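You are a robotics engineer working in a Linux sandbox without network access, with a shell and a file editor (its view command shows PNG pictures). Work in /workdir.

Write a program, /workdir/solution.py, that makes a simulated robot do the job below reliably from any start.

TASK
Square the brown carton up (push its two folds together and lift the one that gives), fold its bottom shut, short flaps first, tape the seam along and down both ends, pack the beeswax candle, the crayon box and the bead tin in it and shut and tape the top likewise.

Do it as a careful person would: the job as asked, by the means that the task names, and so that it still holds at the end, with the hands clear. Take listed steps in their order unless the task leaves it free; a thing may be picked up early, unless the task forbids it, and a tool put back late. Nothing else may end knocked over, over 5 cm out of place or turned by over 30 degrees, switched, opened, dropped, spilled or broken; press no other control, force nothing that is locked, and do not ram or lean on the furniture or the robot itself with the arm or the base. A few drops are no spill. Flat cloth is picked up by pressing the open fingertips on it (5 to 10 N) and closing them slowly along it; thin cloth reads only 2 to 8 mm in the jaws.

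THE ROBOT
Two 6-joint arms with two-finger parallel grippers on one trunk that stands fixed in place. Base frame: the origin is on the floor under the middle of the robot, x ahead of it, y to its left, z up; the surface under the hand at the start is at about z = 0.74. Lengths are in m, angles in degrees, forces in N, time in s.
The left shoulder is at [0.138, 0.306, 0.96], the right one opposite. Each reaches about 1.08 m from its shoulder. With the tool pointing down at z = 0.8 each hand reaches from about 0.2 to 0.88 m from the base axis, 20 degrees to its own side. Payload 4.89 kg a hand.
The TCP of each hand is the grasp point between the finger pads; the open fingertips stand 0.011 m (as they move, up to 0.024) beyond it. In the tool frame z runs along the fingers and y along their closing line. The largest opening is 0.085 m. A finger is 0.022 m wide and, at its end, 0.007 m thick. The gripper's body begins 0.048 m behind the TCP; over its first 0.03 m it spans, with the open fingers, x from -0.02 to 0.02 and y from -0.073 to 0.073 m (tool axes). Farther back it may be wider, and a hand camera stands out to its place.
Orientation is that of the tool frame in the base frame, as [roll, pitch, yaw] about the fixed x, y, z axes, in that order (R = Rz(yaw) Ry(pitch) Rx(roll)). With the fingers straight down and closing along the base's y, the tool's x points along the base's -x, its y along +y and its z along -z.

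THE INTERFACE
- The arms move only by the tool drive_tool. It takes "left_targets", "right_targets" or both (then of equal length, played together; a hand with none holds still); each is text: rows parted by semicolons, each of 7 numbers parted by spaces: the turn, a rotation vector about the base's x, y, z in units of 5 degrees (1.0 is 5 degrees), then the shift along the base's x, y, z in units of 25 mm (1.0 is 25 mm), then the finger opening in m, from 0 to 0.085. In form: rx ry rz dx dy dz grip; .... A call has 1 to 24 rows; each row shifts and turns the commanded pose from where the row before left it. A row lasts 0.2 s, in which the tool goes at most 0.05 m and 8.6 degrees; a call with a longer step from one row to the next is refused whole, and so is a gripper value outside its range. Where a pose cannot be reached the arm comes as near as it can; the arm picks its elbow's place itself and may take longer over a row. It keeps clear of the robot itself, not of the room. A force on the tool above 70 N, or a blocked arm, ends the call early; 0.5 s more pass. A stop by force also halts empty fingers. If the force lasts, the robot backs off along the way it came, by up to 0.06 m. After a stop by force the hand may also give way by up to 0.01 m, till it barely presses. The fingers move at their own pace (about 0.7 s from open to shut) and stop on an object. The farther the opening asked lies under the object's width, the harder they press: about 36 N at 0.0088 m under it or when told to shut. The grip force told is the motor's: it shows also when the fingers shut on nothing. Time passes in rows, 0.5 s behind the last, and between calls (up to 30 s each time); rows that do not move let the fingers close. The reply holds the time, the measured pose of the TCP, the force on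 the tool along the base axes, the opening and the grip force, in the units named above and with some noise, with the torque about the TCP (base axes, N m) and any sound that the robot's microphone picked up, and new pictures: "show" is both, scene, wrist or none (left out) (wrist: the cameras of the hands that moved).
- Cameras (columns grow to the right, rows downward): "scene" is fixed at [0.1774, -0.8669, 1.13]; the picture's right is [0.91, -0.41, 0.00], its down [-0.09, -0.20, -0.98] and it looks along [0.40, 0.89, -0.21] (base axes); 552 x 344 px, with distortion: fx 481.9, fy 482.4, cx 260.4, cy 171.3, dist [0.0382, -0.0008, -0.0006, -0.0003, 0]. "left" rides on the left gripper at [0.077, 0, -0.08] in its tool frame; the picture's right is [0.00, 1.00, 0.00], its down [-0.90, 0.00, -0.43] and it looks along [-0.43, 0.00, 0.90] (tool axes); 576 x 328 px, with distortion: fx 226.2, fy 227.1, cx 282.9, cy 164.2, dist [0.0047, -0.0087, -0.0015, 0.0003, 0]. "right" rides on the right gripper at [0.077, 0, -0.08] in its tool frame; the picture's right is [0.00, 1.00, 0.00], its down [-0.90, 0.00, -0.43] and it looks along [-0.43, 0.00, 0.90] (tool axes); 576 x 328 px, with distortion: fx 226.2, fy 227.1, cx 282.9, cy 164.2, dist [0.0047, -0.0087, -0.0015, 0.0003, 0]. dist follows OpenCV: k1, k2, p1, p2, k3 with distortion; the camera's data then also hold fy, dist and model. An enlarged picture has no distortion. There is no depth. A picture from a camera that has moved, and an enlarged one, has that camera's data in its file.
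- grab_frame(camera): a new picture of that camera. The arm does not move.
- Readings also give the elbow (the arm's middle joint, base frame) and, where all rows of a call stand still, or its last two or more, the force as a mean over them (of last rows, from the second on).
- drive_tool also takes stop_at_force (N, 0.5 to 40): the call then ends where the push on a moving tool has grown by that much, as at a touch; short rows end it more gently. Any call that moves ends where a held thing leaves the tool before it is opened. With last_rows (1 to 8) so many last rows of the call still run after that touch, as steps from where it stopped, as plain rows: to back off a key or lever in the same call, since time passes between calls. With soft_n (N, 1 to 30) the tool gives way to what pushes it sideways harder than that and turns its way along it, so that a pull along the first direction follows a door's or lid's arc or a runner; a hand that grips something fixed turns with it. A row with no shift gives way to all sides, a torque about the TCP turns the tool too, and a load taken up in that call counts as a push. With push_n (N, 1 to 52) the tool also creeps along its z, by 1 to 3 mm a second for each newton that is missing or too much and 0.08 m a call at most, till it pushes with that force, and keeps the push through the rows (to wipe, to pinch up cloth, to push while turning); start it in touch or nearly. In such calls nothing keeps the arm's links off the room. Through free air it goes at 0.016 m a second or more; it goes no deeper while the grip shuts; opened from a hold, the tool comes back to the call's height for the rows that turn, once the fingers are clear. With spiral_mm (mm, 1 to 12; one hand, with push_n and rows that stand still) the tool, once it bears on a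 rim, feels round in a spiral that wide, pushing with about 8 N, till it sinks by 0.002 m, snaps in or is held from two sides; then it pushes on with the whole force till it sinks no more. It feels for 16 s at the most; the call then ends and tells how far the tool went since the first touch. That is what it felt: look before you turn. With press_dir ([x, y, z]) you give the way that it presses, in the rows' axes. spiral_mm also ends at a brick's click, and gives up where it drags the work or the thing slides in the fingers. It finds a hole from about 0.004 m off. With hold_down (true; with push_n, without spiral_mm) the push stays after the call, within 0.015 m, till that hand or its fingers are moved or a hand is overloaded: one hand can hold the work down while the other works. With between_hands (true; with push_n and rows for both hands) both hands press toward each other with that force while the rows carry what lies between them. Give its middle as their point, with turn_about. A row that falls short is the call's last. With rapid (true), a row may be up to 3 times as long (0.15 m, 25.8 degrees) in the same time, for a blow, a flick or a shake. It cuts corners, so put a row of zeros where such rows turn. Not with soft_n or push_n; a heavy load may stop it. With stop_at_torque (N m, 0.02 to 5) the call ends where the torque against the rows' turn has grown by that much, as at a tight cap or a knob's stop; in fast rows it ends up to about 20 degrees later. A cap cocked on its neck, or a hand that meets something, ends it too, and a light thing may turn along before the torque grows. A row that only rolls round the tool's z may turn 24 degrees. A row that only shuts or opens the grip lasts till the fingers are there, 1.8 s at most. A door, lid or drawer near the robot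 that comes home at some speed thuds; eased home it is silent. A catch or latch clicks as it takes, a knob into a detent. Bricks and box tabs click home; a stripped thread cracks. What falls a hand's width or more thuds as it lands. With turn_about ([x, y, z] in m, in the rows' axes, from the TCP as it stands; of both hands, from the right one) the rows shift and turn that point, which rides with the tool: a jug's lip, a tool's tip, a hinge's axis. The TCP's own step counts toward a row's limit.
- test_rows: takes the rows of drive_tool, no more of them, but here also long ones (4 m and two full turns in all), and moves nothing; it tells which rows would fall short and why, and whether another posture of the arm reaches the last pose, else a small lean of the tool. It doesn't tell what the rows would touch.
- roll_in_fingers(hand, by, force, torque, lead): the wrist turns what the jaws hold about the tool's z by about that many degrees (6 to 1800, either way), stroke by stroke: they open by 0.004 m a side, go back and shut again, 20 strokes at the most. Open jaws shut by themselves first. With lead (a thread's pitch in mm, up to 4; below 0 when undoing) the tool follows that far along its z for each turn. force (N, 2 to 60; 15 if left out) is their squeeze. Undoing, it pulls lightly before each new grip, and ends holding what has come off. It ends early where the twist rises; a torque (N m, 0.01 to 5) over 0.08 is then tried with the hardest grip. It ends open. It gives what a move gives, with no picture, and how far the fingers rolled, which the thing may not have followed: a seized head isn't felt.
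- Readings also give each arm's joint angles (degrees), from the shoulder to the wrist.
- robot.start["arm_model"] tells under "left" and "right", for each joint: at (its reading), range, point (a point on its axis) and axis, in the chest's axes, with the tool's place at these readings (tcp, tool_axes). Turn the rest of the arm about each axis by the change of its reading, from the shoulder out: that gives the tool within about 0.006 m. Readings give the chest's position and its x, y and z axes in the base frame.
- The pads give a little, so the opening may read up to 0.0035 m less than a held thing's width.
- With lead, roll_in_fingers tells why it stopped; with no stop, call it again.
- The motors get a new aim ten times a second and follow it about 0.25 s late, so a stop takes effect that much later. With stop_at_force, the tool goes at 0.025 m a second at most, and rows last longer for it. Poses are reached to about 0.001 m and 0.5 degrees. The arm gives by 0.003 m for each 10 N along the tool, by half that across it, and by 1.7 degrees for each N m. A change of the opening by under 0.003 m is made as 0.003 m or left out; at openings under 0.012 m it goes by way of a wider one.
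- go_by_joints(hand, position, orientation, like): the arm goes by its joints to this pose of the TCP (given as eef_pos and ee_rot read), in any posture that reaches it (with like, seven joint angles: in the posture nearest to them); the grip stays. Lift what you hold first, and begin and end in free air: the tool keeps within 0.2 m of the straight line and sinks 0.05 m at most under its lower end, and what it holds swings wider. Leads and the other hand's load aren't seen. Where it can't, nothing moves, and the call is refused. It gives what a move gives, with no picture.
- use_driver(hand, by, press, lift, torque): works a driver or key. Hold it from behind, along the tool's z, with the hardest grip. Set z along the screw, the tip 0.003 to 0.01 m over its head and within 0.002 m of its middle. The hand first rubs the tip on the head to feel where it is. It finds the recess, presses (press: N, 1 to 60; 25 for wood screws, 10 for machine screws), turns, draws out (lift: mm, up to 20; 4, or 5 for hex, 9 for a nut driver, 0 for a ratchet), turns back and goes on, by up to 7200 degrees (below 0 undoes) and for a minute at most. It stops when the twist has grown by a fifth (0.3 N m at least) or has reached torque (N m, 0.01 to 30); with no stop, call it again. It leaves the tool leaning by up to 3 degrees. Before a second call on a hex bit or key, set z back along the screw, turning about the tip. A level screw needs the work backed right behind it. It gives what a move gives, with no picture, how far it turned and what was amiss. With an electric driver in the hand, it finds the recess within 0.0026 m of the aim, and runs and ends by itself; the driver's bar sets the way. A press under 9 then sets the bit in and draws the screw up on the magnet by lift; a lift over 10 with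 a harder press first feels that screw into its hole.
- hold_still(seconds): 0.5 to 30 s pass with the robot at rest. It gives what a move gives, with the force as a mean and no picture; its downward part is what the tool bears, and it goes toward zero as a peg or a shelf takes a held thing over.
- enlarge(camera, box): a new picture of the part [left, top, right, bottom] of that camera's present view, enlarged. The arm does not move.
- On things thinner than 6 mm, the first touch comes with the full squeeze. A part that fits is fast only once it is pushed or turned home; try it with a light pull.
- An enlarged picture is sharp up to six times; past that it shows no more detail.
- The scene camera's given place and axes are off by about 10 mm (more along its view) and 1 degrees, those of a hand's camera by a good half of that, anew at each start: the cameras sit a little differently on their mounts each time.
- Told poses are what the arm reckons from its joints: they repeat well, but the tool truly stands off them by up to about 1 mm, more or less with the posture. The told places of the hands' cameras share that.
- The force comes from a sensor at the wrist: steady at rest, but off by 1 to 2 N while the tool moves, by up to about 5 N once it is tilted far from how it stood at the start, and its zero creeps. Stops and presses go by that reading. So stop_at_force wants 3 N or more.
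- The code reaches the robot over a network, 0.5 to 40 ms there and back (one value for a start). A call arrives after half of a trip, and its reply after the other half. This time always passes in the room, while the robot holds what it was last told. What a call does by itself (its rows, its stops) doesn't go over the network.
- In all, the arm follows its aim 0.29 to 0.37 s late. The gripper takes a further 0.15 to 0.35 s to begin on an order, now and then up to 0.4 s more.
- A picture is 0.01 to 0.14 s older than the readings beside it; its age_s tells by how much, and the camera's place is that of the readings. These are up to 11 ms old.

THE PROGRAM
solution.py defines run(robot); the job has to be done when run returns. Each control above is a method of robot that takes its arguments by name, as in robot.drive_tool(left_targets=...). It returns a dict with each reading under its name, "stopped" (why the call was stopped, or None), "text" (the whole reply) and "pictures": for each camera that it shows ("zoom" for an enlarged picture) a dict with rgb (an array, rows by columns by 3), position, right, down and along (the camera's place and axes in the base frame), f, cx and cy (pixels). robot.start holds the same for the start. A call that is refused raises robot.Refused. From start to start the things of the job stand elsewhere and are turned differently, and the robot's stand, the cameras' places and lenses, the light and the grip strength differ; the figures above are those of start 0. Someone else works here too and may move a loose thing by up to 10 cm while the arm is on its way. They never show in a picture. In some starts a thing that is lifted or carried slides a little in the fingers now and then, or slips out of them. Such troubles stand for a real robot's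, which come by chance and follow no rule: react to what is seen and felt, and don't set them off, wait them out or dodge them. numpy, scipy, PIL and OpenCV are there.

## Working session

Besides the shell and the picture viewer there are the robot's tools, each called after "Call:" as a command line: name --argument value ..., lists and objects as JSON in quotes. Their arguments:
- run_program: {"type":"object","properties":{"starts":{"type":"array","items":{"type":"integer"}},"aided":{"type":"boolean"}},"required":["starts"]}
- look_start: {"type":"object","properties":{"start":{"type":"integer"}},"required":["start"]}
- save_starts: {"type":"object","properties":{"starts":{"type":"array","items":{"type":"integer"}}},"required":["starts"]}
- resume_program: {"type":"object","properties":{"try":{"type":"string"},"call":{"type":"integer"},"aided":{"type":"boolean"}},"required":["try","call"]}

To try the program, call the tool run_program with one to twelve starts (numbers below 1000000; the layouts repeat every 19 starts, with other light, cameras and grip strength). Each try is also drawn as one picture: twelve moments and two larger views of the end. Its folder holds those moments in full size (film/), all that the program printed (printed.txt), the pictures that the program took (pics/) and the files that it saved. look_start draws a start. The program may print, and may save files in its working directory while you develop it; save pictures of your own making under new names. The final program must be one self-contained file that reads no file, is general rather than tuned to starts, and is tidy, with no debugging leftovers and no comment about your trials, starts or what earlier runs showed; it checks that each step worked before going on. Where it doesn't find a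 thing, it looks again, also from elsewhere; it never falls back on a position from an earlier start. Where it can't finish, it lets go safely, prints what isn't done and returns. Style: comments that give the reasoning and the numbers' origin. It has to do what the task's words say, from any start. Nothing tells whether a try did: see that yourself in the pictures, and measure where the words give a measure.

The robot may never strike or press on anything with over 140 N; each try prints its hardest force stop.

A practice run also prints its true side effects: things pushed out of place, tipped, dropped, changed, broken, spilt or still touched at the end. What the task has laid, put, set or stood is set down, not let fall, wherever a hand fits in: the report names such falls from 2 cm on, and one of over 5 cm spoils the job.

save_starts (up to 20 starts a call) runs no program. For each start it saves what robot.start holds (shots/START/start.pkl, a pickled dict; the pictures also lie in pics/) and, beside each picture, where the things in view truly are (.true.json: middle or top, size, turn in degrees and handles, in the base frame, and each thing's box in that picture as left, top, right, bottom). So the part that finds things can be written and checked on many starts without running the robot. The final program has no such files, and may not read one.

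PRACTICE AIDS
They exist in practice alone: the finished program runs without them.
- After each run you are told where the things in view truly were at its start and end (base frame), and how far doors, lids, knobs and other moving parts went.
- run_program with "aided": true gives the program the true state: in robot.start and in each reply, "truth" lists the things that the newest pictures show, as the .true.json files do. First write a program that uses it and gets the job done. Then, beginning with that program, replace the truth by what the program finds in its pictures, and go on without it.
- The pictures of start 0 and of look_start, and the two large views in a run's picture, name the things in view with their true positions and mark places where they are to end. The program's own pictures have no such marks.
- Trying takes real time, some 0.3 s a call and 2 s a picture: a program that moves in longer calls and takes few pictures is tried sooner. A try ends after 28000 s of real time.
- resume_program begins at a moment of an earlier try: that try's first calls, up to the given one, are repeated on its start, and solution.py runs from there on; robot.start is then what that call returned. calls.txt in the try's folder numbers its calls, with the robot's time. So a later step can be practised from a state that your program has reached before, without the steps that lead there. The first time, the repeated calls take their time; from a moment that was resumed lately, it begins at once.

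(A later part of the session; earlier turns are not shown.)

```bash
cd /workdir && cat src/h_*.py; sed -n 1,300p src/i_job.py
```

```text
# ---------------------------------------------------------------- the strokes of each step
# A stroke is (speed in m a row, poses of the left hand, poses of the right hand); a hand with no
# poses holds still. Each step has a few variants, so that an arm near its limits can take another.

def pairs(speed, poses):
    return speed, [left for left, _ in poses], [right for _, right in poses]


def folds(left, right, squeeze, lap=0.003, leans=(0, 0)):
    return at_fold('left', left, squeeze, lap, leans[0]), at_fold('right', right, squeeze, lap, leans[1])


def squaring(lean):
    """From the right angle on: past it, and down on the short wall, with the carton's middle at y = 0.

    The creases spring back by 47 degrees, so the walls are bent on to their stop at about 137.
    """
    def stroke(*rows):
        return pairs(0.01, [[shifted(pose, 0.075 * Y) for pose in folds(left, right, squeeze, lap, leans)]
                            for left, right, squeeze, lap, *leans in rows])
    return [stroke((45, 45, 0.002, 0.01, 0, 0), (55, 55, 0.002, 0.01, 4, 2), (64, 64, 0.002, 0.01, 8, 6),
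                   (68.5, 68.5, 0.002, 0.01, 13, 11)),
            stroke((60, 60, 0.002, 0.01, 6, 6), (50, 48, 0.002, 0.01, 0, 6), (60, 36, 0.002, 0.01, lean / 3, 10),
                   (70, 24, 0.002, 0.01, 0.6 * lean, 18), (80, 12, 0.002, 0.01, lean, 26),
                   (86, 5, 0.001, 0.01, lean, 30), (90, 0, 0, 0.01, lean, 32)),
            stroke((90, 0, -0.02, 0, lean, 32), (90, 0, -0.03, -0.07, lean, 32))]


def walls(height, slope, gap):
    return [at_wall(hand, height, slope, gap) for hand in HANDS]


def rolling(before, after, slope, lean=0.0):
    """Clamp the carton by its long walls and turn its near side up; before and after are its middle's heights.

    A carton that leans to the left is pushed upright first, as it would jam between the hands.
    3 mm too close on either side is about 10 N. It is carried 12 mm above where its lowest edge would touch.
    """
    def beside(height, left, right):
        return at_wall('left', height, slope, left), at_wall('right', height, slope, right)

    return [pairs(0.045, [beside(before + 0.1, 0.05 + 0.22 * sin(lean), 0.05), beside(before, 0.025 + 0.15 * sin(lean), 0.025)]),
            pairs(0.006, [beside(before, 0.002, 0.008), walls(before, slope, -0.003)]),
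            pairs(0.015, [walls(before * cos(a) + after * sin(a) + 0.012, slope - a, -0.003) for a in np.arange(0, 91, 7.5)]),
            pairs(0.004, [walls(after, slope - 90, -0.003)]),
            pairs(0.006, [walls(after, slope - 90, 0.025)]),
            pairs(0.045, [walls(after + 0.15, slope - 90, 0.05)])]


def creasing(rim, variant):
    """Fold the short flaps, then the long ones over them.

    Both short flaps are pushed at once, as one alone would skew the carton. They spring back half way,
    so the right hand's open fingers hold both down till the left long flap lies well over them:
    a push on a flap that is still steep would throw the light carton aside.
    """
    near_turn, left_turn, right_turn = variant

    def near(angle, off=0.0):
        return on_near_flap(rim, angle, off, near_turn)

    def left(angle, lean, off=0.0):
        return on_long_flap('left', rim, angle, lean, off, left_turn)

    def right(angle, off=0.0):
        return on_long_flap('right', rim, angle, 35, off, right_turn)

    return [(0.045, [shifted(near(0, 0.03), 0.05 * Z), near(0, 0.015)],
             [shifted(on_far_flap(rim, 0, 0.015), 0.05 * Z), on_far_flap(rim, 0, 0.015)]),
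            pairs(0.012, [(near(a), on_far_flap(rim, b)) for a, b in (
                (0, 0), (12, 12), (27, 25), (48, 40), (66, 52), (82, 64), (94, 76), (102, 88), (105, 98))]),
            (0.02, [shifted(near(105), by) for by in ([-0.015, 0, 0.022], [-0.055, 0.01, 0.03])], []),
            (0.045, [(np.array([-0.15, 0.15, rim + 0.11]), leaning(unit(X - Y), 25), 0.0),
                     shifted(left(0, 55, 0.02), 0.02 * Z), left(0, 55, 0.02)], []),
            (0.01, [left(a, 55) for a in (0, 10, 20, 35, 55, 68)] + [left(78, 50)], []),
            (0.03, [], [shifted(on_far_flap(rim, 98), 0.12 * Z), shifted(right(0, 0.02), 0.07 * Z), right(0, 0.02)]),
            (0.012, [left(84, 42), left(90, 35), left(90, 35, -0.004)], []),
            (0.012, [], [right(a) for a in (0, 10, 20, 35, 55, 70, 82, 90)] + [right(90, -0.004)]),
            (0.015, [left(90, 35, 0.09)], [right(90, 0.09)])]


def ends(strokes):
    """Both hands' poses at the start and at the end of each stroke."""
    ways = {hand: [] for hand in HANDS}
    for _, *poses in strokes:
        for hand, way in zip(HANDS, poses):
            way = way or ways[hand][-1:]
            ways[hand] += [way[0], way[-1]]
    return ways


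SLOPES = (45, 60, 30, 75)
CREASINGS = ((0, 0, 0), (-35, 30, 0), (0, 0, 30), (-35, 30, 30))

TAPINGS = (list(itertools.product((100, 90), (40, 60))), list(itertools.product((25, 38), (-90, -60))))


def taping_ends(rim, part, variant):
    top = rim + 0.0045
    if part == 0:
        dive, lean = variant
        left = on_both_flaps(top, lean)
        places = (0.135, -0.055, dive), (0.12, 0, 85), (0.05, 0.012, 60)
    else:
        dive, towards = variant
        left = beside_seam(top, towards)
        places = (-0.02, 0.012, 50), (-0.12, 0.012, dive), (-0.14, -0.058, dive)
    p, R, _ = at_gun(HELD)
    load = [(*(middle - p) @ R, radius) for middle, radius in (([0.036, 0.011, 0.029], 0.053), ([-0.14, -0.0175, 0.029], 0.02))]
    return dict(left=[left] * 3, right=[with_roller(np.array([x, 0, top + z]), a) for x, z, a in places], load=load)


# Where the goods go along the carton, the fingers' lean there, and how far off its middle each is held.
# The leans keep the gripper's camera and body off the end flaps; the goods stand 8 mm apart.
SLOTS = {CANDLE: (0.078, 20, 0.0), CRAYONS: (-0.06, -15, 0.03), TIN: (0.0165, 0, 0.0)}
CARRY = 0.235      # the height at which they are carried: 2 cm clear of the open flaps


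# ---------------------------------------------------------------- handling

class Worker:
    """What the steps of the job are made of: strokes in a frame, presses, picking up and setting down."""
    HIGH = 0.3      # the hands travel this high over the table: the carton stands up to 0.252

    def __init__(self, robot):
        self.arms = Arms(robot)
        self.eyes = Eyes(robot, self.arms)
        self.room = self.site = self.gun_home = self.seen = None
        self.places, self.lies = {}, {thing: thing for thing in LIES}
        self.carton, self.state, self.shape, self.views = None, 'flat', None, []
        self.packed = []

    def easiest(self, frame, variants, ways):
        """The first variant of a step that the arms take with ease, or else the easiest."""
        return max(variants, key=lambda variant: min(1, *self.room.ease(frame, **ways(variant))))

    def play(self, frame, strokes, rest=0):
        for speed, *poses in strokes:
            self.arms.move(speed, rest=rest, **{hand: on(frame, way) for hand, way in zip(HANDS, poses) if way})

    def come_to(self, frame, stroke):
        """Take both hands through free air to where a stroke begins."""
        self.arms.travel(**{hand: on(frame, way[0]) for hand, way in zip(HANDS, stroke[1:]) if way})

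    def park(self, *hands):
        """Take hands well aside from the site."""
        sides = {hand: level(heading(self.site - BASE[hand]) + 50 * SIDE[hand]) for hand in hands}
        goals = {hand: (BASE[hand] + 0.47 * out + 0.15 * Z, leaning(out, 0), 0.085) for hand, out in sides.items()}
        if any(apart(self.arms.aim[hand], goal)[0] > 0.01 for hand, goal in goals.items()):
            self.arms.travel(**goals)

    def idle(self):
        """The force readings while nothing is touched; the sensors' zero creeps and changes with the tilt."""
        return {hand: self.arms.force(hand) for hand in HANDS}

    def push(self, hand, idle, direction):
        return (idle[hand] - self.arms.force(hand)) @ direction

    def check_squeeze(self, frame, idle, low, high):
        """Make sure that both hands press on what lies between them, and not too hard."""
        pushes = [self.push(hand, idle, -side * level(frame[2] + 90)) for hand, side in SIDE.items()]
        log('squeeze', pushes)
        if not low < min(pushes) <= max(pushes) < high:
            raise Failed('the carton does not lie between the hands as it should')

    def bear(self, force, first, idle, direction, **poses):
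        """Make hands push in a direction with this force.

        poses[hand](f) is the pose that would push with f if all stood exactly where it was seen.
        Returns the f that it really takes for each hand.
        """
        told = dict.fromkeys(poses, first)
        for _ in range(7):
            self.arms.move(0.004, rest=2, **{hand: poses[hand](told[hand]) for hand in poses})
            missing = {hand: force - self.push(hand, idle, direction) for hand in poses}
            log('bear', force, told, missing)
            told = {hand: told[hand] + np.clip(missing[hand], -7, 7) for hand in poses}
            if all(abs(m) < 0.4 + 0.12 * force for m in missing.values()):
                return told
        raise Failed('a hand does not meet the carton where it was seen')

    @staticmethod
    def above(hand, pose, height):
        """The pose at another height over the table, moved in or out as far as the arm's reach demands."""
        p = pose[0] + (TABLE + height - pose[0][2]) * Z
        options = [p + by * level(heading(p - BASE[hand])) for by in sorted(np.arange(-0.15, 0.151, 0.01), key=abs)]
        return max(options, key=lambda p: min(slack(hand, p, pose[1]), 5)), pose[1], pose[2]

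    def locate(self, thing):
        """Look at a thing with the nearer hand."""
        hand = min(HANDS, key=lambda hand: np.linalg.norm(self.places[thing][:2] - BASE[hand][:2]))
        self.park(OTHER[hand])
        self.lies[thing], self.places[thing], self.seen = self.eyes.locate(thing, hand, self.places[thing])

    def grip(self, thing, hand, grasp, height=HIGH):
        """Grip a thing that has just been located; grasp(place) is the hand's pose when it holds it.

        A second picture from close by shows if it still lies there, and sharpens the measure.
        """
        def short_of(pose, by, opening):
            return pose[0] + by * Z - 0.4 * by * pose[1][:, 2], pose[1], opening

        lie, wide = self.lies[thing], self.lies[thing].width + 0.026
        hover = short_of(grasp(self.places[thing]), 0.065, 0.085)
        self.park(OTHER[hand])
        self.arms.travel(**{hand: self.above(hand, hover, height)})
        self.arms.move(0.035, **{hand: hover})
        view = self.eyes.look(hand)
        place, confirmed = self.eyes.measure([view], lie, self.places[thing])
        if confirmed < 0.45 or np.linalg.norm(place[:2] - self.places[thing][:2]) > 0.015:
            raise Failed(f'the {thing.name} is not where it was seen')
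        self.places[thing] = self.eyes.measure([view, self.seen], lie, self.places[thing])[0]
        goal = grasp(self.places[thing])
        self.arms.move(0.02, **{hand: short_of(goal, 0.04, wide)})
        if self.arms.move(0.005, **{hand: short_of(goal, 0, wide)}, stop_at_force=6):
            raise Failed(f'the fingers do not get down beside the {thing.name}')
        self.arms.set_opening(hand, goal[2])
        log('gripped', thing.name, self.arms.width(hand))
        if abs(self.arms.width(hand) - lie.width) > 0.004:
            self.arms.set_opening(hand, wide)
            raise Failed(f'the fingers have missed the {thing.name}')
        self.arms.loads[hand] = thing, goal

    def lower(self, hand, goal, opening):
        """Let the hand down till what it holds rests, and let go.

        A thing that has slid in the fingers rests a little sooner; one that rests much sooner is on something else.
        """
        weight = 6 if self.arms.loads[hand][0] is GUN else 3
        touched = self.arms.move(0.005, stop_at_force=weight, **{hand: shifted(goal, -0.016 * Z)})
        log('lowered', touched, self.arms.pose(hand)[0] - goal[0])
        if not touched or self.arms.pose(hand)[0][2] > goal[0][2] + 0.024:
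            raise Failed('a thing does not come to rest where it should')
        del self.arms.loads[hand]
        self.arms.set_opening(hand, opening)

    def set_down(self, hand, goal, height=HIGH):
        """Put what a hand holds on the open table; goal is the hand's pose when it lies there."""
        thing = self.arms.loads[hand][0]
        self.arms.travel(**{hand: self.above(hand, goal, height)})
        self.arms.move(0.03, **{hand: shifted(goal, 0.035 * Z)})
        self.lower(hand, goal, self.lies[thing].width + 0.025)
        self.arms.move(0.02, **{hand: shifted(self.arms.aim[hand], 0.03 * Z - 0.04 * goal[1][:, 2])})
        self.arms.rise(hand, self.HIGH)

    def recover(self):
        """After a mishap: note where a thing was lost, draw the hands back, and put back what they still hold."""
        for hand in [hand for hand in self.arms.loads if not self.arms.holds(hand)]:
            self.places[self.arms.loads.pop(hand)[0]][:2] = self.arms.pose(hand)[0][:2]
        try:
            for hand in [hand for hand in HANDS if hand not in self.arms.loads]:
                p, R, opening = self.arms.aim[hand]
                with contextlib.suppress(OutOfReach):
                    self.arms.move(0.015, **{hand: (p - 0.04 * R[:, 2], R, opening)})
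            for hand in HANDS:
                with contextlib.suppress(OutOfReach):
                    self.arms.rise(hand, self.HIGH)
            for hand, (_, back) in list(self.arms.loads.items()):
                self.park(OTHER[hand])
                self.set_down(hand, back)
        except Slipped:
            self.recover()

    def let_go(self):
        """On giving up: a thing that can't be put back is set down on whatever is below it."""
        with contextlib.suppress(Failed):
            self.recover()
        while self.arms.loads:
            hand = self.arms.loads.popitem()[0]
            p, R, opening = self.arms.aim[hand]
            with contextlib.suppress(Failed):
                self.arms.move(0.005, stop_at_force=6, **{hand: (np.r_[p[:2], TABLE + 0.026], R, opening)})
                self.arms.set_opening(hand, 0.085)
                self.arms.rise(hand, self.HIGH)


# ---------------------------------------------------------------- the job

class Job(Worker):

    # -- choosing the place to work

    def look_around(self):
        views, self.places = self.eyes.survey()
        self.room = Room(views, self.places[FLAT], self.places[GUN])
        coarse = box(np.arange(-0.2, 0.21, 0.01), np.arange(-0.2, 0.21, 0.02), range(-50, 31, 10))
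        fine = box(np.arange(-0.012, 0.013, 0.003), np.arange(-0.02, 0.021, 0.005), range(-4, 5, 2))
        self.site = self.carton = self.best_site(self.best_site(self.places[FLAT] * [1, 1, 0] + coarse) + fine)

    def best_site(self, sites):
        """Of these places and headings for the carton, the one at which the hardest of all steps is easiest."""
        feet = all_placed(sites, FOOT)
        ease = np.minimum(self.room.lookup(self.room.to_edge, feet) / 0.02, self.room.gaps(feet) / 0.03).min(axis=1)
        sites, ease = sites[ease > 0.45], np.minimum(ease[ease > 0.45], 1.6)
        steps = [[taping_ends(rim, part, v) for v in variants] for rim in RIM.values() for part, variants in enumerate(TAPINGS)]
        steps += [[ends(rolling(*heights, slope)) for slope in SLOPES] for heights in ((0.1135, 0.0555), (0.12, 0.12))]
        steps += [[ends(squaring(lean)) for lean in (0, 30)]]
        steps += [[ends(creasing(rim, variant)) for variant in CREASINGS] for rim in RIM.values()]
        for variants in steps:
            ease = np.minimum(ease, np.max([self.room.ease(sites, **ways) for ways in variants], axis=0))
            keep = ease >= min(-0.5, ease.max() - 0.6)
            sites, ease = sites[keep], ease[keep]
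        log('site ease', ease.max(), len(sites), sites[np.argmax(ease - np.abs(sites[:, 2]) / 50)])
        return sites[np.argmax(ease - np.abs(sites[:, 2]) / 50)]

    # -- squaring

    def find_flat(self):
        """Measure the flat carton; returns its frame, with x along its folds."""
        near = self.places[FLAT]
        for distance, lean in ((0.43, 22), (0.55, 10)):
            views = self.eyes.look_aslant(near + [0, 0, 90], 0, distance, lean)
            rough = search(views, FLAT, near, 0.2, near[2] + np.arange(-45, 46, 5))[0]
            place, confirmed = self.eyes.measure(views, FLAT, rough)
            log('flat', place)
            if confirmed > 0.5:
                self.places[FLAT] = place
                return place + [0, 0, 90]
        raise Failed('the flat carton is not to be seen')

    def place_for_flat(self, here):
        """Where the flat carton has to lie so that the fingers get at both folds; None if it lies well."""
        frames = np.r_[[here], self.site + box(np.arange(-0.08, 0.121, 0.01), np.arange(-0.12, 0.121, 0.005), range(-25, 26, 5))]
        first, *later = (all_placed(here + share * (frames - here), FLAT_OUTLINE @ turn(Z, 90)) for share in (0, 0.33, 0.66, 1))
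        keep = self.room.gaps(np.concatenate(later, axis=1)).min(axis=1) >= min(self.room.gaps(first).min(), 0.005) - 0.001
        keep &= self.room.lookup(self.room.to_edge, later[-1]).min(axis=1) > -0.05
        frames = np.r_[[here], frames[keep]]
        _, left, right = pairs(0, [[shifted(pose, -0.035 * Y) for pose in folds(angle, 0, -0.004)] for angle in (0, 25)])
        ease = self.room.ease(frames, left=left, right=right)
        ease[0] -= max(abs(here[2] - self.site[2]) - 25, 0) / 5       # in the air it is turned by 30 degrees at most
        far = sum(np.linalg.norm((frames - end) * [1, 1, 0.002], axis=1) for end in (here, self.site))
        best = np.argmax(np.minimum(ease, 1.2) - 2 * far)
        log('drag', here, frames[best], ease[0], ease[best])
        return frames[best] if ease[0] < 0.5 and ease[best] > ease[0] + 0.2 else None

    def drag(self, here, goal):
        """Slide the flat carton with a shut hand pressed on either half of it."""
        def hands(variant, height):
            x, y, lean = variant
            return {hand: [fingertips([x, y * side, height], leaning(level(-55 * side), lean), 0.0)] for hand, side in SIDE.items()}

        def pressing(hand, frame):          # the carton is 11 mm thick there, and the arm gives 0.4 mm a newton
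            return lambda force: on(frame, hands(variant, 0.0125 - 0.0004 * force)[hand][0])

        variant = self.easiest([here, goal], list(itertools.product((0, -0.04), (0.14, 0.11), (15, 45))), lambda v: hands(v, 0.011))
        self.come_to(here, (0, *hands(variant, 0.1).values()))
        self.play(here, [(0.045, *hands(variant, 0.03).values())], rest=2)
        told = self.bear(6, 3, self.idle(), -Z, **{hand: pressing(hand, here) for hand in HANDS})
        self.arms.move(0.008, 2, **{hand: [pressing(hand, f)(told[hand]) for f in np.linspace(here, goal, 9)] for hand in HANDS})
        self.places[FLAT] = goal - [0, 0, 90]
        self.play(goal, [(0.02, *hands(variant, 0.1).values())])

    def square(self):
        """Push the two folds together, lift the left one, which gives, and bend the walls past the right angle."""
        here = self.find_flat()
        for _ in range(3):
            goal = self.place_for_flat(here)
            if goal is None:
                break
            self.drag(here, goal)
            here = self.find_flat()
        # The hinge between the two lower walls lies 0.035 right of the middle; it ends 0.075 left of the site.
        start, end = here - 0.035 * level(here[2] + 90), self.site + 0.075 * level(self.site[2] + 90)
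        down = pairs(0.04, [[shifted(p, rise * Z) for p in folds(0, 0, -0.007)] for rise in (0.12, 0.02)])
        self.come_to(start, down)
        place, confirmed = self.eyes.measure([self.eyes.look(hand) for hand in HANDS], FLAT, self.places[FLAT])
        if confirmed < 0.45 or np.linalg.norm((place - self.places[FLAT])[:2]) > 0.008:
            raise Failed('the flat carton is not where it was seen')
        self.play(start, [down, pairs(0.01, [folds(0, 0, -0.007)])], rest=2)
        idle = self.idle()
        self.play(start, [pairs(0.004, [folds(0, 0, 0.0085)])], rest=2)
        self.check_squeeze(start, idle, 10, 35)
        self.play(start, [pairs(0.01, [folds(angle, 0, squeeze) for angle, squeeze in (
            (1, 0.0085), (2, 0.0085), (3, 0.0085), (4, 0.008), (6, 0.008), (10, 0.007), (15, 0.006), (20, 0.005))])], rest=2)
        self.check_squeeze(start, idle, 5, 30)
        rows = [on(start + (end - start) * share, list(folds(*row))) for share, *row in (
            (0, 25, 5, 0.004), (0.1, 27, 15, 0.003, 0.005), (0.3, 29.5, 24, 0.0025, 0.007), (0.5, 32, 32, 0.002, 0.008),
            (0.7, 35, 35, 0.002, 0.009), (0.9, 38, 38, 0.002, 0.01), (1, 45, 45, 0.002, 0.01))]
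        self.arms.move(0.012, left=[row[0] for row in rows], right=[row[1] for row in rows])
        self.play(self.site, squaring(self.easiest(self.site, (0, 30), lambda lean: ends(squaring(lean)))))
        self.carton = self.site - 0.015 * level(self.site[2] + 90)

    # -- the squared carton

    def fit_carton(self, views, state):
        """The numbers of a state's model in these views, and the share of its outline that they confirm."""
        model, _, shape, spread = STATES[state]
        expected = np.r_[self.carton, shape]
        found, confirmed = max((fit(views, model, start, [0.015, 0.015, 5, *spread])
                                   for start in (expected, sweep(views, model, expected, 0.12))), key=lambda f: f[1])
        log('carton', state, found, confirmed)
        return found, confirmed * np.all(np.abs(found[3:] - shape) < 4 * np.array(spread))

    def carton_is(self, goal):
        """Measure the carton, and tell whether it has reached this state or is still as it was."""
        for distance, lean in ((0.43, 22), (0.55, 10)):
            self.views = self.eyes.look_aslant(self.carton, STATES[goal][1], distance, lean)
            fits = {state: self.fit_carton(self.views, state) for state in sorted({goal, self.state} - {'flat'})}
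            state = max(fits, key=lambda state: fits[state][1])
            if fits[state][1] > 0.5:
                self.state, self.carton, self.shape = state, fits[state][0][:3], fits[state][0][3:]
                return state == goal
        if self.state != 'flat':
            raise Failed('the carton does not stand as it should')
        return False

    def approach(self, stroke):
        """Go to where a stroke begins, and make sure from there that nobody has moved the carton."""
        self.come_to(self.carton, stroke)
        found, confirmed = self.fit_carton([self.eyes.look(hand) for hand in HANDS], self.state)
        if confirmed < 0.4 or np.linalg.norm((found[:3] - self.carton)[:2]) > 0.015:
            raise Failed('the carton is not where it was seen')

    def roll_over(self, before, after):
        lean = self.shape[0] if self.state == 'squared' else 0
        slope = self.easiest([self.carton, self.site], SLOPES, lambda slope: ends(rolling(before, after, slope, lean)))
```

```bash
cd /workdir && sed -n 301,700p src/i_job.py
```

```text
        come, squeeze, roll, *leave = rolling(before, after, slope, lean)
        log('slope', slope)
        self.approach(come)
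        self.play(self.carton, [come], rest=2)
        idle = self.idle()
        self.play(self.carton, [squeeze], rest=2)
        self.check_squeeze(self.carton, idle, 4, 18)
        frames = np.linspace(self.carton, self.site, len(roll[1]))
        self.arms.move(roll[0], **{hand: list(map(on, frames, way)) for hand, way in zip(HANDS, roll[1:])})
        self.carton = self.site
        self.play(self.site, leave)

    def fold(self, end):
        strokes = creasing(RIM[end], self.easiest(self.carton, CREASINGS, lambda v: ends(creasing(RIM[end], v))))
        self.approach(strokes[0])
        self.play(self.carton, strokes)

    def gaps_around(self, thing):
        """A function that tells how far points are from all that stands around a thing."""
        def gaps(points):
            def from_box(place, half, top, hollow=False):
                local = np.abs((points - placed(place, 0 * Z)) @ turn(Z, place[2]))[..., :2] - half
                beside = np.linalg.norm(np.maximum(local, 0), axis=-1) + hollow * np.minimum(local.max(axis=-1), 0)
                return np.hypot(beside, np.maximum(points[..., 2] - TABLE - top, 0))

            carton = from_box(self.carton, (0.112, 0.077), 0.23 if 'bottom' in self.state else 0.178, thing is not GUN)
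            if thing is GUN:
                return np.minimum(carton, self.room.gaps(points))
            # On the map the goods and their board are one patch, so they are taken one by one instead.
            others = [from_box(self.places[other], (0.0425, 0.025) if other is CRAYONS else (0.023, 0.023), 0.043)
                      for other in GOODS if other is not thing]
            return np.min([carton, self.room.gaps(points, -0.1), *others], axis=0)
        return gaps

    # -- the tape gun

    def gun_ease(self, places, *poses):
        way = [(p + height * Z, R, 0.05) for p, R, _ in poses for height in (0.004, 0.07)]
        return self.room.ease(places, gaps=self.gaps_around(GUN), right=way)

    def place_for_gun(self, *poses):
        """The free place nearest to the gun at which the hand takes these poses with ease."""
        moves = box(*[np.arange(-0.24, 0.241, 0.015)] * 2, range(-180, 180, 10))
        places = self.places[GUN] + moves
        body = all_placed(places, np.concatenate(GUN_BODY)[::6])
        room = np.minimum(self.gaps_around(GUN)(body) / 0.015, self.room.lookup(self.room.to_edge, body) / 0.015 + 2).min(axis=1)
        places, moves = places[room > min(0.7, room.max() - 0.1)], moves[room > min(0.7, room.max() - 0.1)]
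        ease = self.gun_ease(places, *poses)
        best = np.argmax(np.minimum(ease, 0.8) - np.linalg.norm(moves * [1, 1, 0.002], axis=1))
        log('place for gun', places[best], ease[best])
        return places[best]

    def move_gun(self, grasp, place, pose):
        """Take the gun with one pose of the hand, and leave it at another place with another."""
        self.grip(GUN, 'right', lambda place: on(place, grasp))
        self.arms.rise('right', 0.13, 0.015)
        self.set_down('right', on(place, pose), 0.13)
        self.places[GUN] = place
        self.locate(GUN)

    def take_gun(self):
        """Pick the gun up as it is held for taping. One that has fallen, or lies awkwardly, is first laid right."""
        self.room.mark_gun(None)
        self.locate(GUN)
        for _ in range(5):
            lie, here = self.lies[GUN], self.places[GUN]
            if lie is not GUN:
                grasp, rolled = max((tipping(lie, camera) for camera in (180, 0)), key=lambda t: min(1, *self.gun_ease(here, t[0])))
                self.move_gun(grasp, self.place_for_gun(rolled), rolled)
            elif self.gun_ease(here, at_gun(TAKEN), at_gun(HELD))[0] < 0.3:
                hold = max((TAKEN - less * Z for less in (15, 25, 35)), key=lambda h: min(0.5, *self.gun_ease(here, at_gun(h))))
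                self.move_gun(at_gun(hold), self.place_for_gun(at_gun(hold), at_gun(HELD)), at_gun(hold + 3 * Z))
            else:
                break
        else:
            raise Failed('the tape gun does not lie so that it can be taken')
        if self.gun_home is None:
            self.gun_home = self.places[GUN].copy()
        self.grip(GUN, 'right', lambda place: on(place, at_gun(TAKEN)))
        self.arms.loads['right'] = GUN, on(self.gun_home, at_gun(HELD))
        self.arms.rise('right', 0.06, 0.008)
        self.arms.rise('right', self.HIGH)
        self.arms.travel(right=self.above('right', self.arms.loads['right'][1], self.HIGH))

    def put_gun_back(self):
        self.set_down('right', self.arms.loads['right'][1])
        self.places[GUN] = self.gun_home.copy()

    def gun_lies_home(self):
        off = self.places[GUN] - self.gun_home
        return self.lies[GUN] is GUN and np.hypot(*off[:2]) < 0.02 and abs(wrap(off[2])) < 10

    def tidy_gun(self):
        if not self.gun_lies_home():
            self.take_gun()
            self.put_gun_back()

    def gun_is_back(self):
        self.locate(GUN)
        self.room.mark_gun(self.places[GUN])
        return self.gun_lies_home()

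    # -- taping

    def measure_hold(self, top):
        """See how the gun sits in the fingers. Tape does not catch under a roller that is 3 degrees askew."""
        self.arms.travel(left=on(self.carton, facing_gun(top)))
        self.arms.travel(right=on(self.carton, with_roller(np.array([0.135, 0, top + 0.06]), 72)))
        model = partial(gun_in_hand, self.arms.pose('right'))
        hold, confirmed = fit([self.eyes.look('left')], model, HELD, (0.008, 0.004, 5), (16, 10, 6, 3, 2))
        log('hold', hold, confirmed)
        if confirmed < 0.4 or np.any(np.abs(hold - HELD) > (0.02, 0.01, 9)):
            raise Failed('the tape gun does not sit in the fingers as it should')
        self.arms.loads['right'] = GUN, on(self.gun_home, at_gun(hold))
        return hold

    def lay_tape(self, end):
        """Roll the tape up the far wall, along the seam and down the near wall, while the left hand holds the carton.

        Tape sticks from 4 N on, and much more than 6 N would pry the gun out of the fingers. The gun may
        slide in them, so where its roller stands is felt anew on the carton's top.
        """
        frame, top, arms, away = self.carton, RIM[end] + 0.0045, self.arms, level(self.carton[2])
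        (far_dive, lean), (near_dive, towards) = (
            self.easiest(frame, variants, partial(taping_ends, RIM[end], part)) for part, variants in enumerate(TAPINGS))
        hold = self.measure_hold(top)

        def roller(x, z, dive):
            return on(frame, with_roller(np.array([x, 0, top + z]), dive, hold))

        def seam(x, z, facing, dive, force=6, more=0.0):
            return on(frame, on_seam(x, top + z, facing, dive, force, hold - more * X))

        def feel_top(x, dive, first, idle):
            told = self.bear(6, first, idle, -Z, right=lambda f: seam(x, 0, 90, dive, more=0.001 * (6 - f)))['right']
            return 0.001 * (told - 6) * X

        def roll_wall(side, dive, heights, force, idle):
            told = force
            for z in heights:
                arms.move(0.005, right=seam(side * 0.114, z, 90 - 90 * side, dive, told))
                told = self.bear(force, told, idle, -side * away, right=partial(seam, side * 0.114, z, 90 - 90 * side, dive))['right']
            return told

        def pressing(pose):
            return lambda force: on(frame, shifted(pose, -0.00065 * force * Z))

        flaps, side = on_both_flaps(top, lean), beside_seam(top, towards)
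        arms.move(0.03, rest=2, left=on(frame, shifted(flaps, 0.065 * Z)))
        idle = self.idle()
        arms.move(0.01, left=pressing(flaps)(16))
        self.bear(13, 16, idle, -Z, left=pressing(flaps))
        log('variants', far_dive, lean, near_dive, towards)

        # The far wall. Tape that has caught is heard as it comes off the roll; else it is pressed harder.
        arms.move(0.015, rest=2, right=[roller(0.14, 0.02, far_dive), roller(0.138, -0.06, far_dive)])
        probe('beside')
        idle = self.idle()
        for force in (5.7, 7):
            rips = arms.rips
            told = roll_wall(1, far_dive, (-0.06, -0.04, -0.02), force, idle)
            arms.move(0.005, right=[seam(0.114, 0.002, 0, far_dive, told), roller(0.132, 0.006, far_dive)])
            if arms.rips > rips + 1:
                break
            arms.move(0.012, right=[roller(0.136, 0, far_dive), roller(0.136, -0.06, far_dive)])
        else:
            raise Failed('the tape does not catch')

        # The top. Once its far part is taped, the left hand changes over to beside the seam.
        arms.move(0.008, 4, right=[roller(0.13, 0.024, 80), roller(0.115, 0.028, 68), roller(0.102, 0.026, 60)])
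        hold += feel_top(0.102, 60, -2, idle)
        arms.move(0.006, right=seam(0.045, 0, 90, 60))
        hold += feel_top(0.045, 60, 6, idle)
        arms.move(0.015, left=[on(frame, shifted(flaps, by)) for by in ([0, 0, 0.012], [-0.04, 0, 0.05], [-0.04, 0.14, 0.07])])
        arms.travel(left=on(frame, shifted(side, 0.05 * Z + 0.1 * Y)))
        arms.move(0.006, right=seam(-0.02, 0, 90, 50))
        arms.move(0.02, rest=2, left=on(frame, shifted(side, 0.02 * Z)))
        self.bear(13, 13, self.idle(), -Z, left=pressing(side))
        hold += feel_top(-0.03, 48, 6, idle)
        arms.move(0.006, right=[seam(-0.06, 0, 90, 42), seam(-0.09, 0, 90, near_dive + 6)])
        hold += feel_top(-0.09, near_dive + 6, 6, idle)
        log('slid', hold)

        # The near wall. The roller swings wide round the edge, where it would wedge.
        arms.move(0.005, rest=2, right=[seam(-0.106, 0, 90, near_dive + 4), *(roller(x, z, near_dive) for x, z in (
            (-0.115, 0.013), (-0.126, 0.009), (-0.135, -0.001), (-0.137, -0.009)))])
        roll_wall(-1, near_dive, (-0.009, -0.025, -0.042, -0.06), 6, self.idle())
        probe('near')

        # Drawn 0.1 away from where it sticks, the tape parts at the blade.
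        arms.move(0.012, right=[roller(-0.143, -0.06, near_dive), roller(-0.143, 0.02, near_dive + 7), roller(-0.13, 0.08, 55)])
        arms.move(0.015, left=on(frame, shifted(side, 0.06 * Z)))

    def tape(self, end):
        self.take_gun()
        self.carton_is(self.state)
        log('STEP gun')
        self.lay_tape(end)
        self.put_gun_back()

    def is_taped(self, end):
        """Whether tape is seen every 2 cm along the seam, and 4 cm down both ends.

        It gleams when seen against the light, so the top is looked at from both ends.
        """
        top = RIM[end] + 0.0045
        self.carton_is(end + ' shut')
        views = list(self.views)
        for side in (-1, 1):
            hand, lean = self.easiest(self.carton, list(itertools.product(HANDS, (0, 15))),
                                      lambda v: {v[0]: [over_end(top, side, v[1])]})
            pose = over_end(top, side, lean)
            self.park(OTHER[hand])
            for goal in self.above(hand, on(self.carton, shifted(pose, -0.11 * side * X)), top + 0.16), on(self.carton, pose):
                self.arms.travel(**{hand: goal})
                views.append(self.eyes.look(hand))
            self.arms.rise(hand, top + 0.15)
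        spots = [([x, 0, top], Z) for x in np.linspace(-0.1, 0.1, 11)]
        spots += [([side * 0.114, 0, top - down], side * X) for side in (-1, 1) for down in (0.016, 0.028, 0.04)]
        contrasts = np.max([[tape_contrast(view, self.carton, *spot) for spot in spots] for view in views], axis=0)
        log('tape', np.round(contrasts.min(axis=1), 2))
        if contrasts.min() > 0.2:       # bare card gives up to 0.1, tape 0.3 to 1.4
            self.state = end + ' shut'
        return contrasts.min() > 0.2

    # -- packing

    def grasp_ease(self, thing, hand, frames, lean, off):
        way = [shifted(at_goods(lean, off), height * Z) for height in (0.004, 0.1, 0.2)]
        return self.room.ease(frames, gaps=self.gaps_around(thing), **{hand: way})

    def best_grasp(self, thing, hands, leans, off):
        """The first way to take one of the goods that is easy, or else the easiest: (ease, hand, lean, turn)."""
        turns = np.array((0, 180) if len(self.lies[thing].headings) > 1 else range(-180, 180, 10))
        options = []
        for lean, hand in itertools.product(leans, hands):
            ease = self.grasp_ease(thing, hand, self.places[thing][:3] + turns[:, None] * Z, lean, off)
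            options.append((ease.max(), hand, lean, turns[ease.argmax()]))
        log('grasp', thing.name, options)
        return max(options, key=lambda option: min(option[0], 0.5))

    def take(self, thing, hand, lean, turned, off):
        """Pick one of the goods up. It is gripped as high as if it stood on the board, wherever it stands."""
        p, R, _ = shifted(at_goods(lean, off), BOARD * Z)
        opening = self.lies[thing].width - 0.006        # a firm grip, but less than the hardest
        self.grip(thing, hand, lambda place: on(place[:3] + turned * Z, (p, R, opening)), CARRY)
        self.arms.rise(hand, CARRY)

    def packing_hands(self, thing):
        x, lean, off = SLOTS[thing]
        way = [shifted(at_goods(lean, off), x * X + height * Z) for height in (0, 0.2)]
        ease = {hand: self.room.ease(self.carton, **{hand: way})[0] for hand in HANDS}
        return [hand for hand in HANDS if ease[hand] >= min(0.5, max(ease.values()))]

    def bring_near(self, thing):
        """Fetch a thing that can't be taken as it has to be for packing, and set it down where it can."""
        _, hand, lean, turned = self.best_grasp(thing, HANDS, (0, 20, 30, 40, 48), 0)
        spots = self.carton + box(*[np.arange(-0.3, 0.31, 0.02)] * 2, range(-100, 101, 20))
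        local = np.abs((spots - self.carton) @ turn(Z, self.carton[2]))[:, :2]
        spots = spots[((local - [0.114, 0.0785]).max(axis=1) > 0.07) & (self.room.lookup(self.room.to_things, spots) > 0.06)
                      & (self.room.lookup(self.room.to_edge, spots) > 0.05)]
        ease = np.minimum(self.grasp_ease(thing, hand, spots, lean, 0), np.max(
            [self.grasp_ease(thing, h, spots, *SLOTS[thing][1:]) for h in self.packing_hands(thing)], axis=0))
        spot = spots[np.argmax(np.minimum(ease, 0.8) - np.linalg.norm((spots - self.places[thing][:3])[:, :2], axis=1))]
        log('bring near', thing.name, hand, lean, spot, ease.max())
        self.take(thing, hand, lean, turned, 0)
        self.set_down(hand, (*on(spot, shifted(at_goods(lean), 0.004 * Z))[:2], self.arms.aim[hand][2]), CARRY)
        self.places[thing] = np.r_[spot, 0]
        self.locate(thing)

    def pack(self, thing):
        x, lean, off = SLOTS[thing]
        self.locate(thing)
        if self.best_grasp(thing, self.packing_hands(thing), (lean,), off)[0] < 0.1:
            self.bring_near(thing)
        _, hand, _, turned = self.best_grasp(thing, self.packing_hands(thing), (lean,), off)
        self.take(thing, hand, lean, turned, off)
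        width = self.lies[thing].width

        def at(x, height, opening=width - 0.006):
            return (*on(self.carton, shifted(at_goods(lean, off), x * X + height * Z))[:2], opening)

        entry = x - 0.015 * np.sign(x) * (abs(x) > 0.03)
        self.arms.travel(**{hand: self.above(hand, at(entry, 0), CARRY)})
        self.arms.move(0.025, **{hand: [at(entry, 0.07), at(x, 0.05)]}, rest=1)
        self.lower(hand, at(x, 0.01), width + 0.008)
        self.arms.move(0.02, **{hand: [at(x, 0.05, width + 0.008), at(entry, 0.07, width + 0.008)]})
        self.arms.rise(hand, self.HIGH)
        self.places[thing] = np.r_[self.carton + x * level(self.carton[2]), 0.0075]
        self.packed.append(thing)

    def is_packed(self, thing):
        """Whether the thing has been set down in the carton and is seen there."""
        if thing in self.packed:
            hand = self.packing_hands(thing)[0]
            self.arms.travel(**{hand: self.eyes.viewpoint(hand, self.carton, 0.05, 0.42, self.carton[2])})
            _, place, sure = self.eyes.recognise(self.eyes.look(hand), thing, self.places[thing])
            if sure < SURE or np.any(np.abs((place[:3] - self.carton) @ turn(Z, self.carton[2]))[:2] > (0.1, 0.065)):
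                self.packed.remove(thing)
        return self.carton_is('top open') and thing in self.packed

    # -- the whole job

    def steps(self):
        """Each step's name, what is done, and the check that it has worked."""
        def closing(end):
            return [(f'fold the {end}', partial(self.fold, end), partial(self.carton_is, end + ' folded')),
                    (f'tape the {end}', partial(self.tape, end), partial(self.is_taped, end)),
                    (f'put the gun back after taping the {end}', self.tidy_gun, self.gun_is_back)]

        def rolled(name, before, after, state):
            return name, partial(self.roll_over, before, after), partial(self.carton_is, state)

        return [('find the things', self.look_around, lambda: self.site is not None),
                ('square the carton', self.square, partial(self.carton_is, 'squared')),
                rolled('stand it bottom up', 0.1135, 0.126, 'bottom open'), *closing('bottom'),
                rolled('turn it on its end', 0.126, 0.1135, 'on its end'), rolled('stand it upright', 0.1135, 0.0555, 'top open'),
                *[(f'pack the {thing.name}', partial(self.pack, thing), partial(self.is_packed, thing)) for thing in GOODS],
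                *closing('top')]

    def do(self, name, action, worked):
        for _ in range(5):
            try:
                action()
            except Failed as mishap:
                print(f'{name}: {mishap}')
                log('MISHAP', name, mishap)
                self.recover()
            if worked():
                return
        raise Failed('five attempts have failed')


def run(robot):
    job = Job(robot)
    steps = job.steps()
    try:
        while steps:
            job.do(*steps[0])
            del steps[0]
        print('The carton is packed, and taped at its bottom and its top.')
    except Exception as reason:         # whatever it is, the hands must not stay loaded
        print(f'Given up: {reason}. Not done: {"; ".join(name for name, *_ in steps)}.')
        job.let_go()
    if job.site is not None:
        with contextlib.suppress(Failed):
            job.park(*HANDS)
```

```bash
cd /workdir && cat dev/hook.py dev/ed.py sm.sh tp.sh lg.sh dev/pk.py dev/e35.py dev/e33.py
```

```text
# ---- development hooks
import pickle,time,traceback,zlib,base64,os
np.set_printoptions(precision=4,suppress=True,linewidth=250)
LOG=open('log.txt','w')
def say(*a): print(*a,file=LOG,flush=True)
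STATE=None; FIRST=0
class Spy:
    def __init__(s,robot): s.r=robot; s.start=robot.start; s.Refused=robot.Refused; s.pics=[]; s.truth={}; s.n=FIRST; s.t=0; s.new={}; s.note(robot.start,'start')
    def note(s,r,name):
        t=r.get('truth')
        if 'left_eef_pos' in r: s.last={k:v for k,v in r.items() if 'eef' in k or 'ee_rot' in k}
        if t:
            if isinstance(t,dict): t=t.get('things',t)
            for k in t: s.truth[k['name']]=k; s.new[k['name']]=k
        for c,p in r.get('pictures',{}).items():
            s.pics.append(dict(p,cam=c,n=s.n,tag=name,truth={k['name']:k for k in t or []},reading=s.last))
        s.t=r.get('time_s',s.t)
        for l in r['text'].split('\n'):
            if l.startswith('heard') or 'out of reach' in l: say('   ',s.n,l[:200])
        if r.get('stopped'): say('   ',s.n,r['stopped'][:100])
    def __getattr__(s,name):
        def f(**kw):
            r=getattr(s.r,name)(**kw); s.n+=1; s.note(r,name); return r
        return f
    def state(s,job):
        d={k:v for k,v in job.__dict__.items() if k not in('arms','eyes','room','seen','views')}; d['places']={t.name:p for t,p in job.places.items()}; d['lies']={t.name:LIES[t].index(l) for t,l in job.lies.items()}; d['packed']=[t.name for t in job.packed]
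        return dict(job=d,room=job.room.__dict__ if job.room else None,loads={h:(t.name,p) for h,(t,p) in job.arms.loads.items()},cams={h:(c.error,c.gains) for h,c in job.eyes.cameras.items()},aim=job.arms.aim)
    def dump(s,job): pickle.dump(dict(s.state(job),pics=s.pics,truth=s.truth),open('survey.pkl','wb'))
def carton_truth(T):
    o=''
    for k,v in sorted(T.items()):
        if 'now' in v and 'carton' in k: o+=f"{k[13:].replace(' flap','').replace(' bottom','B').replace(' top','T').replace(' wall','W')}={v['now']:.0f} "
    c=T.get('brown carton')
    if c: o+=f"c={c['centre']} yaw={c['yaw']} tilt={c.get('tilt')}"
    return o
def fmt(x):
    if isinstance(x,dict): return {k:fmt(v) for k,v in x.items()}
    if isinstance(x,(list,tuple)): return [fmt(v) for v in x]
    if isinstance(x,np.ndarray): return np.round(x.astype(float),4).tolist()
    return round(float(x),4) if isinstance(x,(float,np.floating)) else x
def log(*a):
    say(f'[{SPY.n} t={SPY.t:.0f}]',*map(fmt,a))
    if SPY.new and a[0] in('carton','flat'): say('      true:',carton_truth(SPY.new)); SPY.new={}
    if a[0].startswith('STEP'):
        st=SPY.state(JOB)
        if st['room']: st['room']={k:v for k,v in st['room'].items()}
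        open(f'state_{SPY.n}.pkz','wb').write(zlib.compress(pickle.dumps(st)))
def tr(tag='',cams='scene'):
    SPY.new={}
    for c in cams.split(): SPY.grab_frame(camera=c)
    say(f'   [{SPY.n}] {tag} true:',carton_truth(SPY.new))
def rep(tag=''):
    a=JOB.arms; o=f'[{SPY.n} t={SPY.t:.0f}] {tag}'
    f=lambda a,n=1:','.join('%.*f'%(n,x) for x in a)
    for h in HANDS:
        p,R=a.pose(h); o+=f' |{h[0]} p={f(p,4)} e={f((p-a.aim[h][0])*1000)} a={apart(a.pose(h),a.aim[h])[1]:.1f} F={f(a.force(h))} w={a.width(h)*1000:.1f}'
    say(o)
def restore(st):
    job=Job.__new__(Job); job.arms=Arms(SPY); job.eyes=Eyes.__new__(Eyes); job.eyes.robot,job.eyes.arms,job.eyes.cameras=SPY,job.arms,{}
    for h,(e,g) in st['cams'].items():
        c=job.eyes.cameras[h]=Camera.__new__(Camera); c.error,c.gains,c.features,c.pairs=e,g,[],[]
    job.room=Room.__new__(Room); job.room.__dict__.update(st['room']); job.__dict__.update(dict(gun_home=None,state=None,shape=None,packed=[],lies={}),**st['job']); N={t.name:t for t in LIES}; job.lies={t:LIES[t][job.lies.get(t.name,0)] for t in LIES}; job.packed=[N[n] for n in job.packed]; job.arms.loads={h:(N[n],p) for h,(n,p) in st.get('loads',{}).items()}; job.places={t:job.places[t.name] for t in (FLAT,GUN,*GOODS)}
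    for h in HANDS: job.arms.aim[h]=st['aim'][h] if 'aim' in st and apart(st['aim'][h],job.arms.pose(h))[0]<0.008 else (*job.arms.pose(h),min(0.085,round(job.arms.width(h),3)))
    return job
def run(robot):
    global SPY,JOB
    SPY=Spy(robot); JOB=restore(pickle.loads(zlib.decompress(base64.b64decode(STATE)))) if STATE else Job(SPY)
    try: main(JOB)
    except Exception: say('\n'.join(l for l in traceback.format_exc().split('\n') if 'File' in l or not l.startswith(' '))[-700:]); print(traceback.format_exc()[-200:])
    finally: SPY.dump(JOB)
def gun_truth():
    t=SPY.new.get('blue tape gun')
    if not t: return ''
    p,R=JOB.arms.pose('right'); GRIP=np.array([-0.052,-0.0175,0]); T=leaning(X,41)@R.T; c=T@(np.array(t['centre'])-p)+GRIP; h=T@(np.array(t['handles'][0])-p)+GRIP
    return 'true hold [%.4f %.4f %.1f]'%(-0.052-c[0],-(h[2]+(c[2]-h[2])*.45),41-np.degrees(np.arctan2(c[2]-h[2],.094)))
def probe(tag,hand=None):
    tr(tag,hand or 'scene'); t=SPY.new.get('blue tape gun',{}); say('      ',gun_truth(),t.get('centre'),t.get('yaw'),t.get('tilt')); rep()
BEGIN=None; END=None
def main(job):
    steps=job.steps(); names=[n[0] for n in steps]
    for step in steps[names.index(BEGIN) if BEGIN else 0:]:
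        if step[0]==END: break
        if job.room: log('STEP',step[0])
        job.do(*step)
    job.park(*HANDS); log('DONE'); print('DONE')
def sub(f,a,b,n=1):
    f='/workdir/'+f; s=open(f).read(); assert s.count(a)>=1,(f,a[:60]); open(f,'w').write(s.replace(a,b) if n==0 else s.replace(a,b,n))
def cut(f,a,b,new):
    f='/workdir/'+f; s=open(f).read(); i=s.index(a); j=s.index(b,i) if b else len(s); open(f,'w').write(s[:i]+new+s[j:])
A,B,C,D,E,F,G,H,I=('src/'+n+'.py' for n in 'a_geom b_arm c_vision d_things e_look f_room g_poses h_strokes i_job'.split())
#!/bin/bash
# sm.sh run : mishaps and checks of all starts of a run
for d in runs/$1_start*; do echo "== $d"; grep -E 'MISHAP|thud|\] tape \[|\] slid|DONE|bring near|blocked|out of reach|Error' $d/log.txt | sed -e 's/; the commanded.*//; s/, approached.*//; s/0\.\([0-9]\)/.\1/g; s/, / /g' | cut -c1-${2:-130}; done
#!/bin/bash
# one line per taping: forces on the far wall, sounds
for d in runs/$1_start*; do python - $d <<'P'
import sys,re
o=''
for l in open(sys.argv[1]+'/log.txt'):
    if 'variants' in l: o=sys.argv[1][-7:]+' '+l.split('variants')[1].strip()+' |'
    elif not o: continue
    elif 'gun c=' in l and '|' in o and 'g(' not in o: o+=' g('+re.search(r'c=\[(.*?)\]',l)[1].strip()+')'
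    elif m:=re.search(r"bear (\S+) \{'right': (\S+)\} \{'right': (\S+)\}",l): o+=f' {float(m[1])-float(m[3]):.1f}'
    elif 'heard' in l: o+=' '+''.join(w[0].upper() for w in re.findall('rip|snap|thud',l))
    elif 'bear 13' in l and not o.endswith('/'): o+=' /'
    elif '] tape [' in l: print(o,'->',round(min(eval(l.split('tape ')[1])),2)); o=''
P
done
#!/bin/bash
# lg.sh run from to : log lines of calls from..to
awk -v a=$2 -v b=$3 '{ if (match($0,/^ *\[?[0-9]+/)) { s=substr($0,RSTART,RLENGTH); gsub(/[^0-9]/,"",s); n=s+0 } if (n>=a && n<=b) print }' runs/$1/log.txt | sed -e 's/np.int64//g; s/; the commanded.*//; s/, approached as far as the arm can//' | cut -c1-${4:-170}
# pk.py run cols scale call[:cam] ... -> m.png from survey.pkl
import sys,pickle,numpy as np
from PIL import Image,ImageDraw
cols,sc=int(sys.argv[1]),float(sys.argv[2]); ims=[]; cache={}
for a in sys.argv[3:]:
    if '_start' in a: run=a; P=cache.setdefault(run,pickle.load(open(f'/workdir/runs/{run}/survey.pkl','rb'))['pics']); continue
    for p in P:
        if p['n']==int(a): ims.append((f"{run} {a} {p['cam']}",Image.fromarray(p['rgb'])))
w,h=int(576*sc),int(335*sc); W=Image.new('RGB',(w*cols,h*((len(ims)+cols-1)//cols)))
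for i,(t,m) in enumerate(ims):
    s=min(w/m.width,h/m.height); m=m.resize((int(m.width*s),int(m.height*s)),Image.LANCZOS); ImageDraw.Draw(m).text((3,3),t,fill=(255,255,0)); W.paste(m,(w*(i%cols),h*(i//cols)))
W.save('/workdir/m.png')
def main(job):
    a=job.arms; hand='right'
    def shot(tag):
        probe(tag); 
    a.aim[hand]=(*a.pose(hand),0.0); R=a.pose(hand)[1]; say(R)
    shot('down'); a.set_opening(hand,0.022+0.025); shot('open')
    a.move(0.02, **{hand: shifted(a.aim[hand], 0.03 * Z - 0.04 * R[:, 2])}); shot('back')
    a.rise(hand,0.3); shot('up')
def main(job):
    a=job.arms
    # practice: let goods fall into the carton or tumble on the table, then run the normal steps
    steps={s[0]:s for s in job.steps()}
    for thing,where,lean in ((CANDLE,(0.0,0.01),25),(CRAYONS,(0.0,0.2),50),(TIN,(0.0,0.0),55)):
        job.locate(thing)
        _, hand, _, turned = job.best_grasp(thing, ['left'], (0,), 0)
        job.take(thing,'left',0,turned,0)
        R=leaning(X,lean) if thing is not CRAYONS else turn(X,60)@leaning(X,0)
        a.travel(left=on(job.carton,(np.array([*where,0.24]),R,a.aim['left'][2])))
        del a.loads['left']; a.set_opening('left',0.085); job.places[thing][:2]=a.pose('left')[0][:2]
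        a.rise('left',0.3); log('STEP drop',thing.name)
        job.do(*steps['pack the '+thing.name]); say(SPY.truth[thing.name])
```

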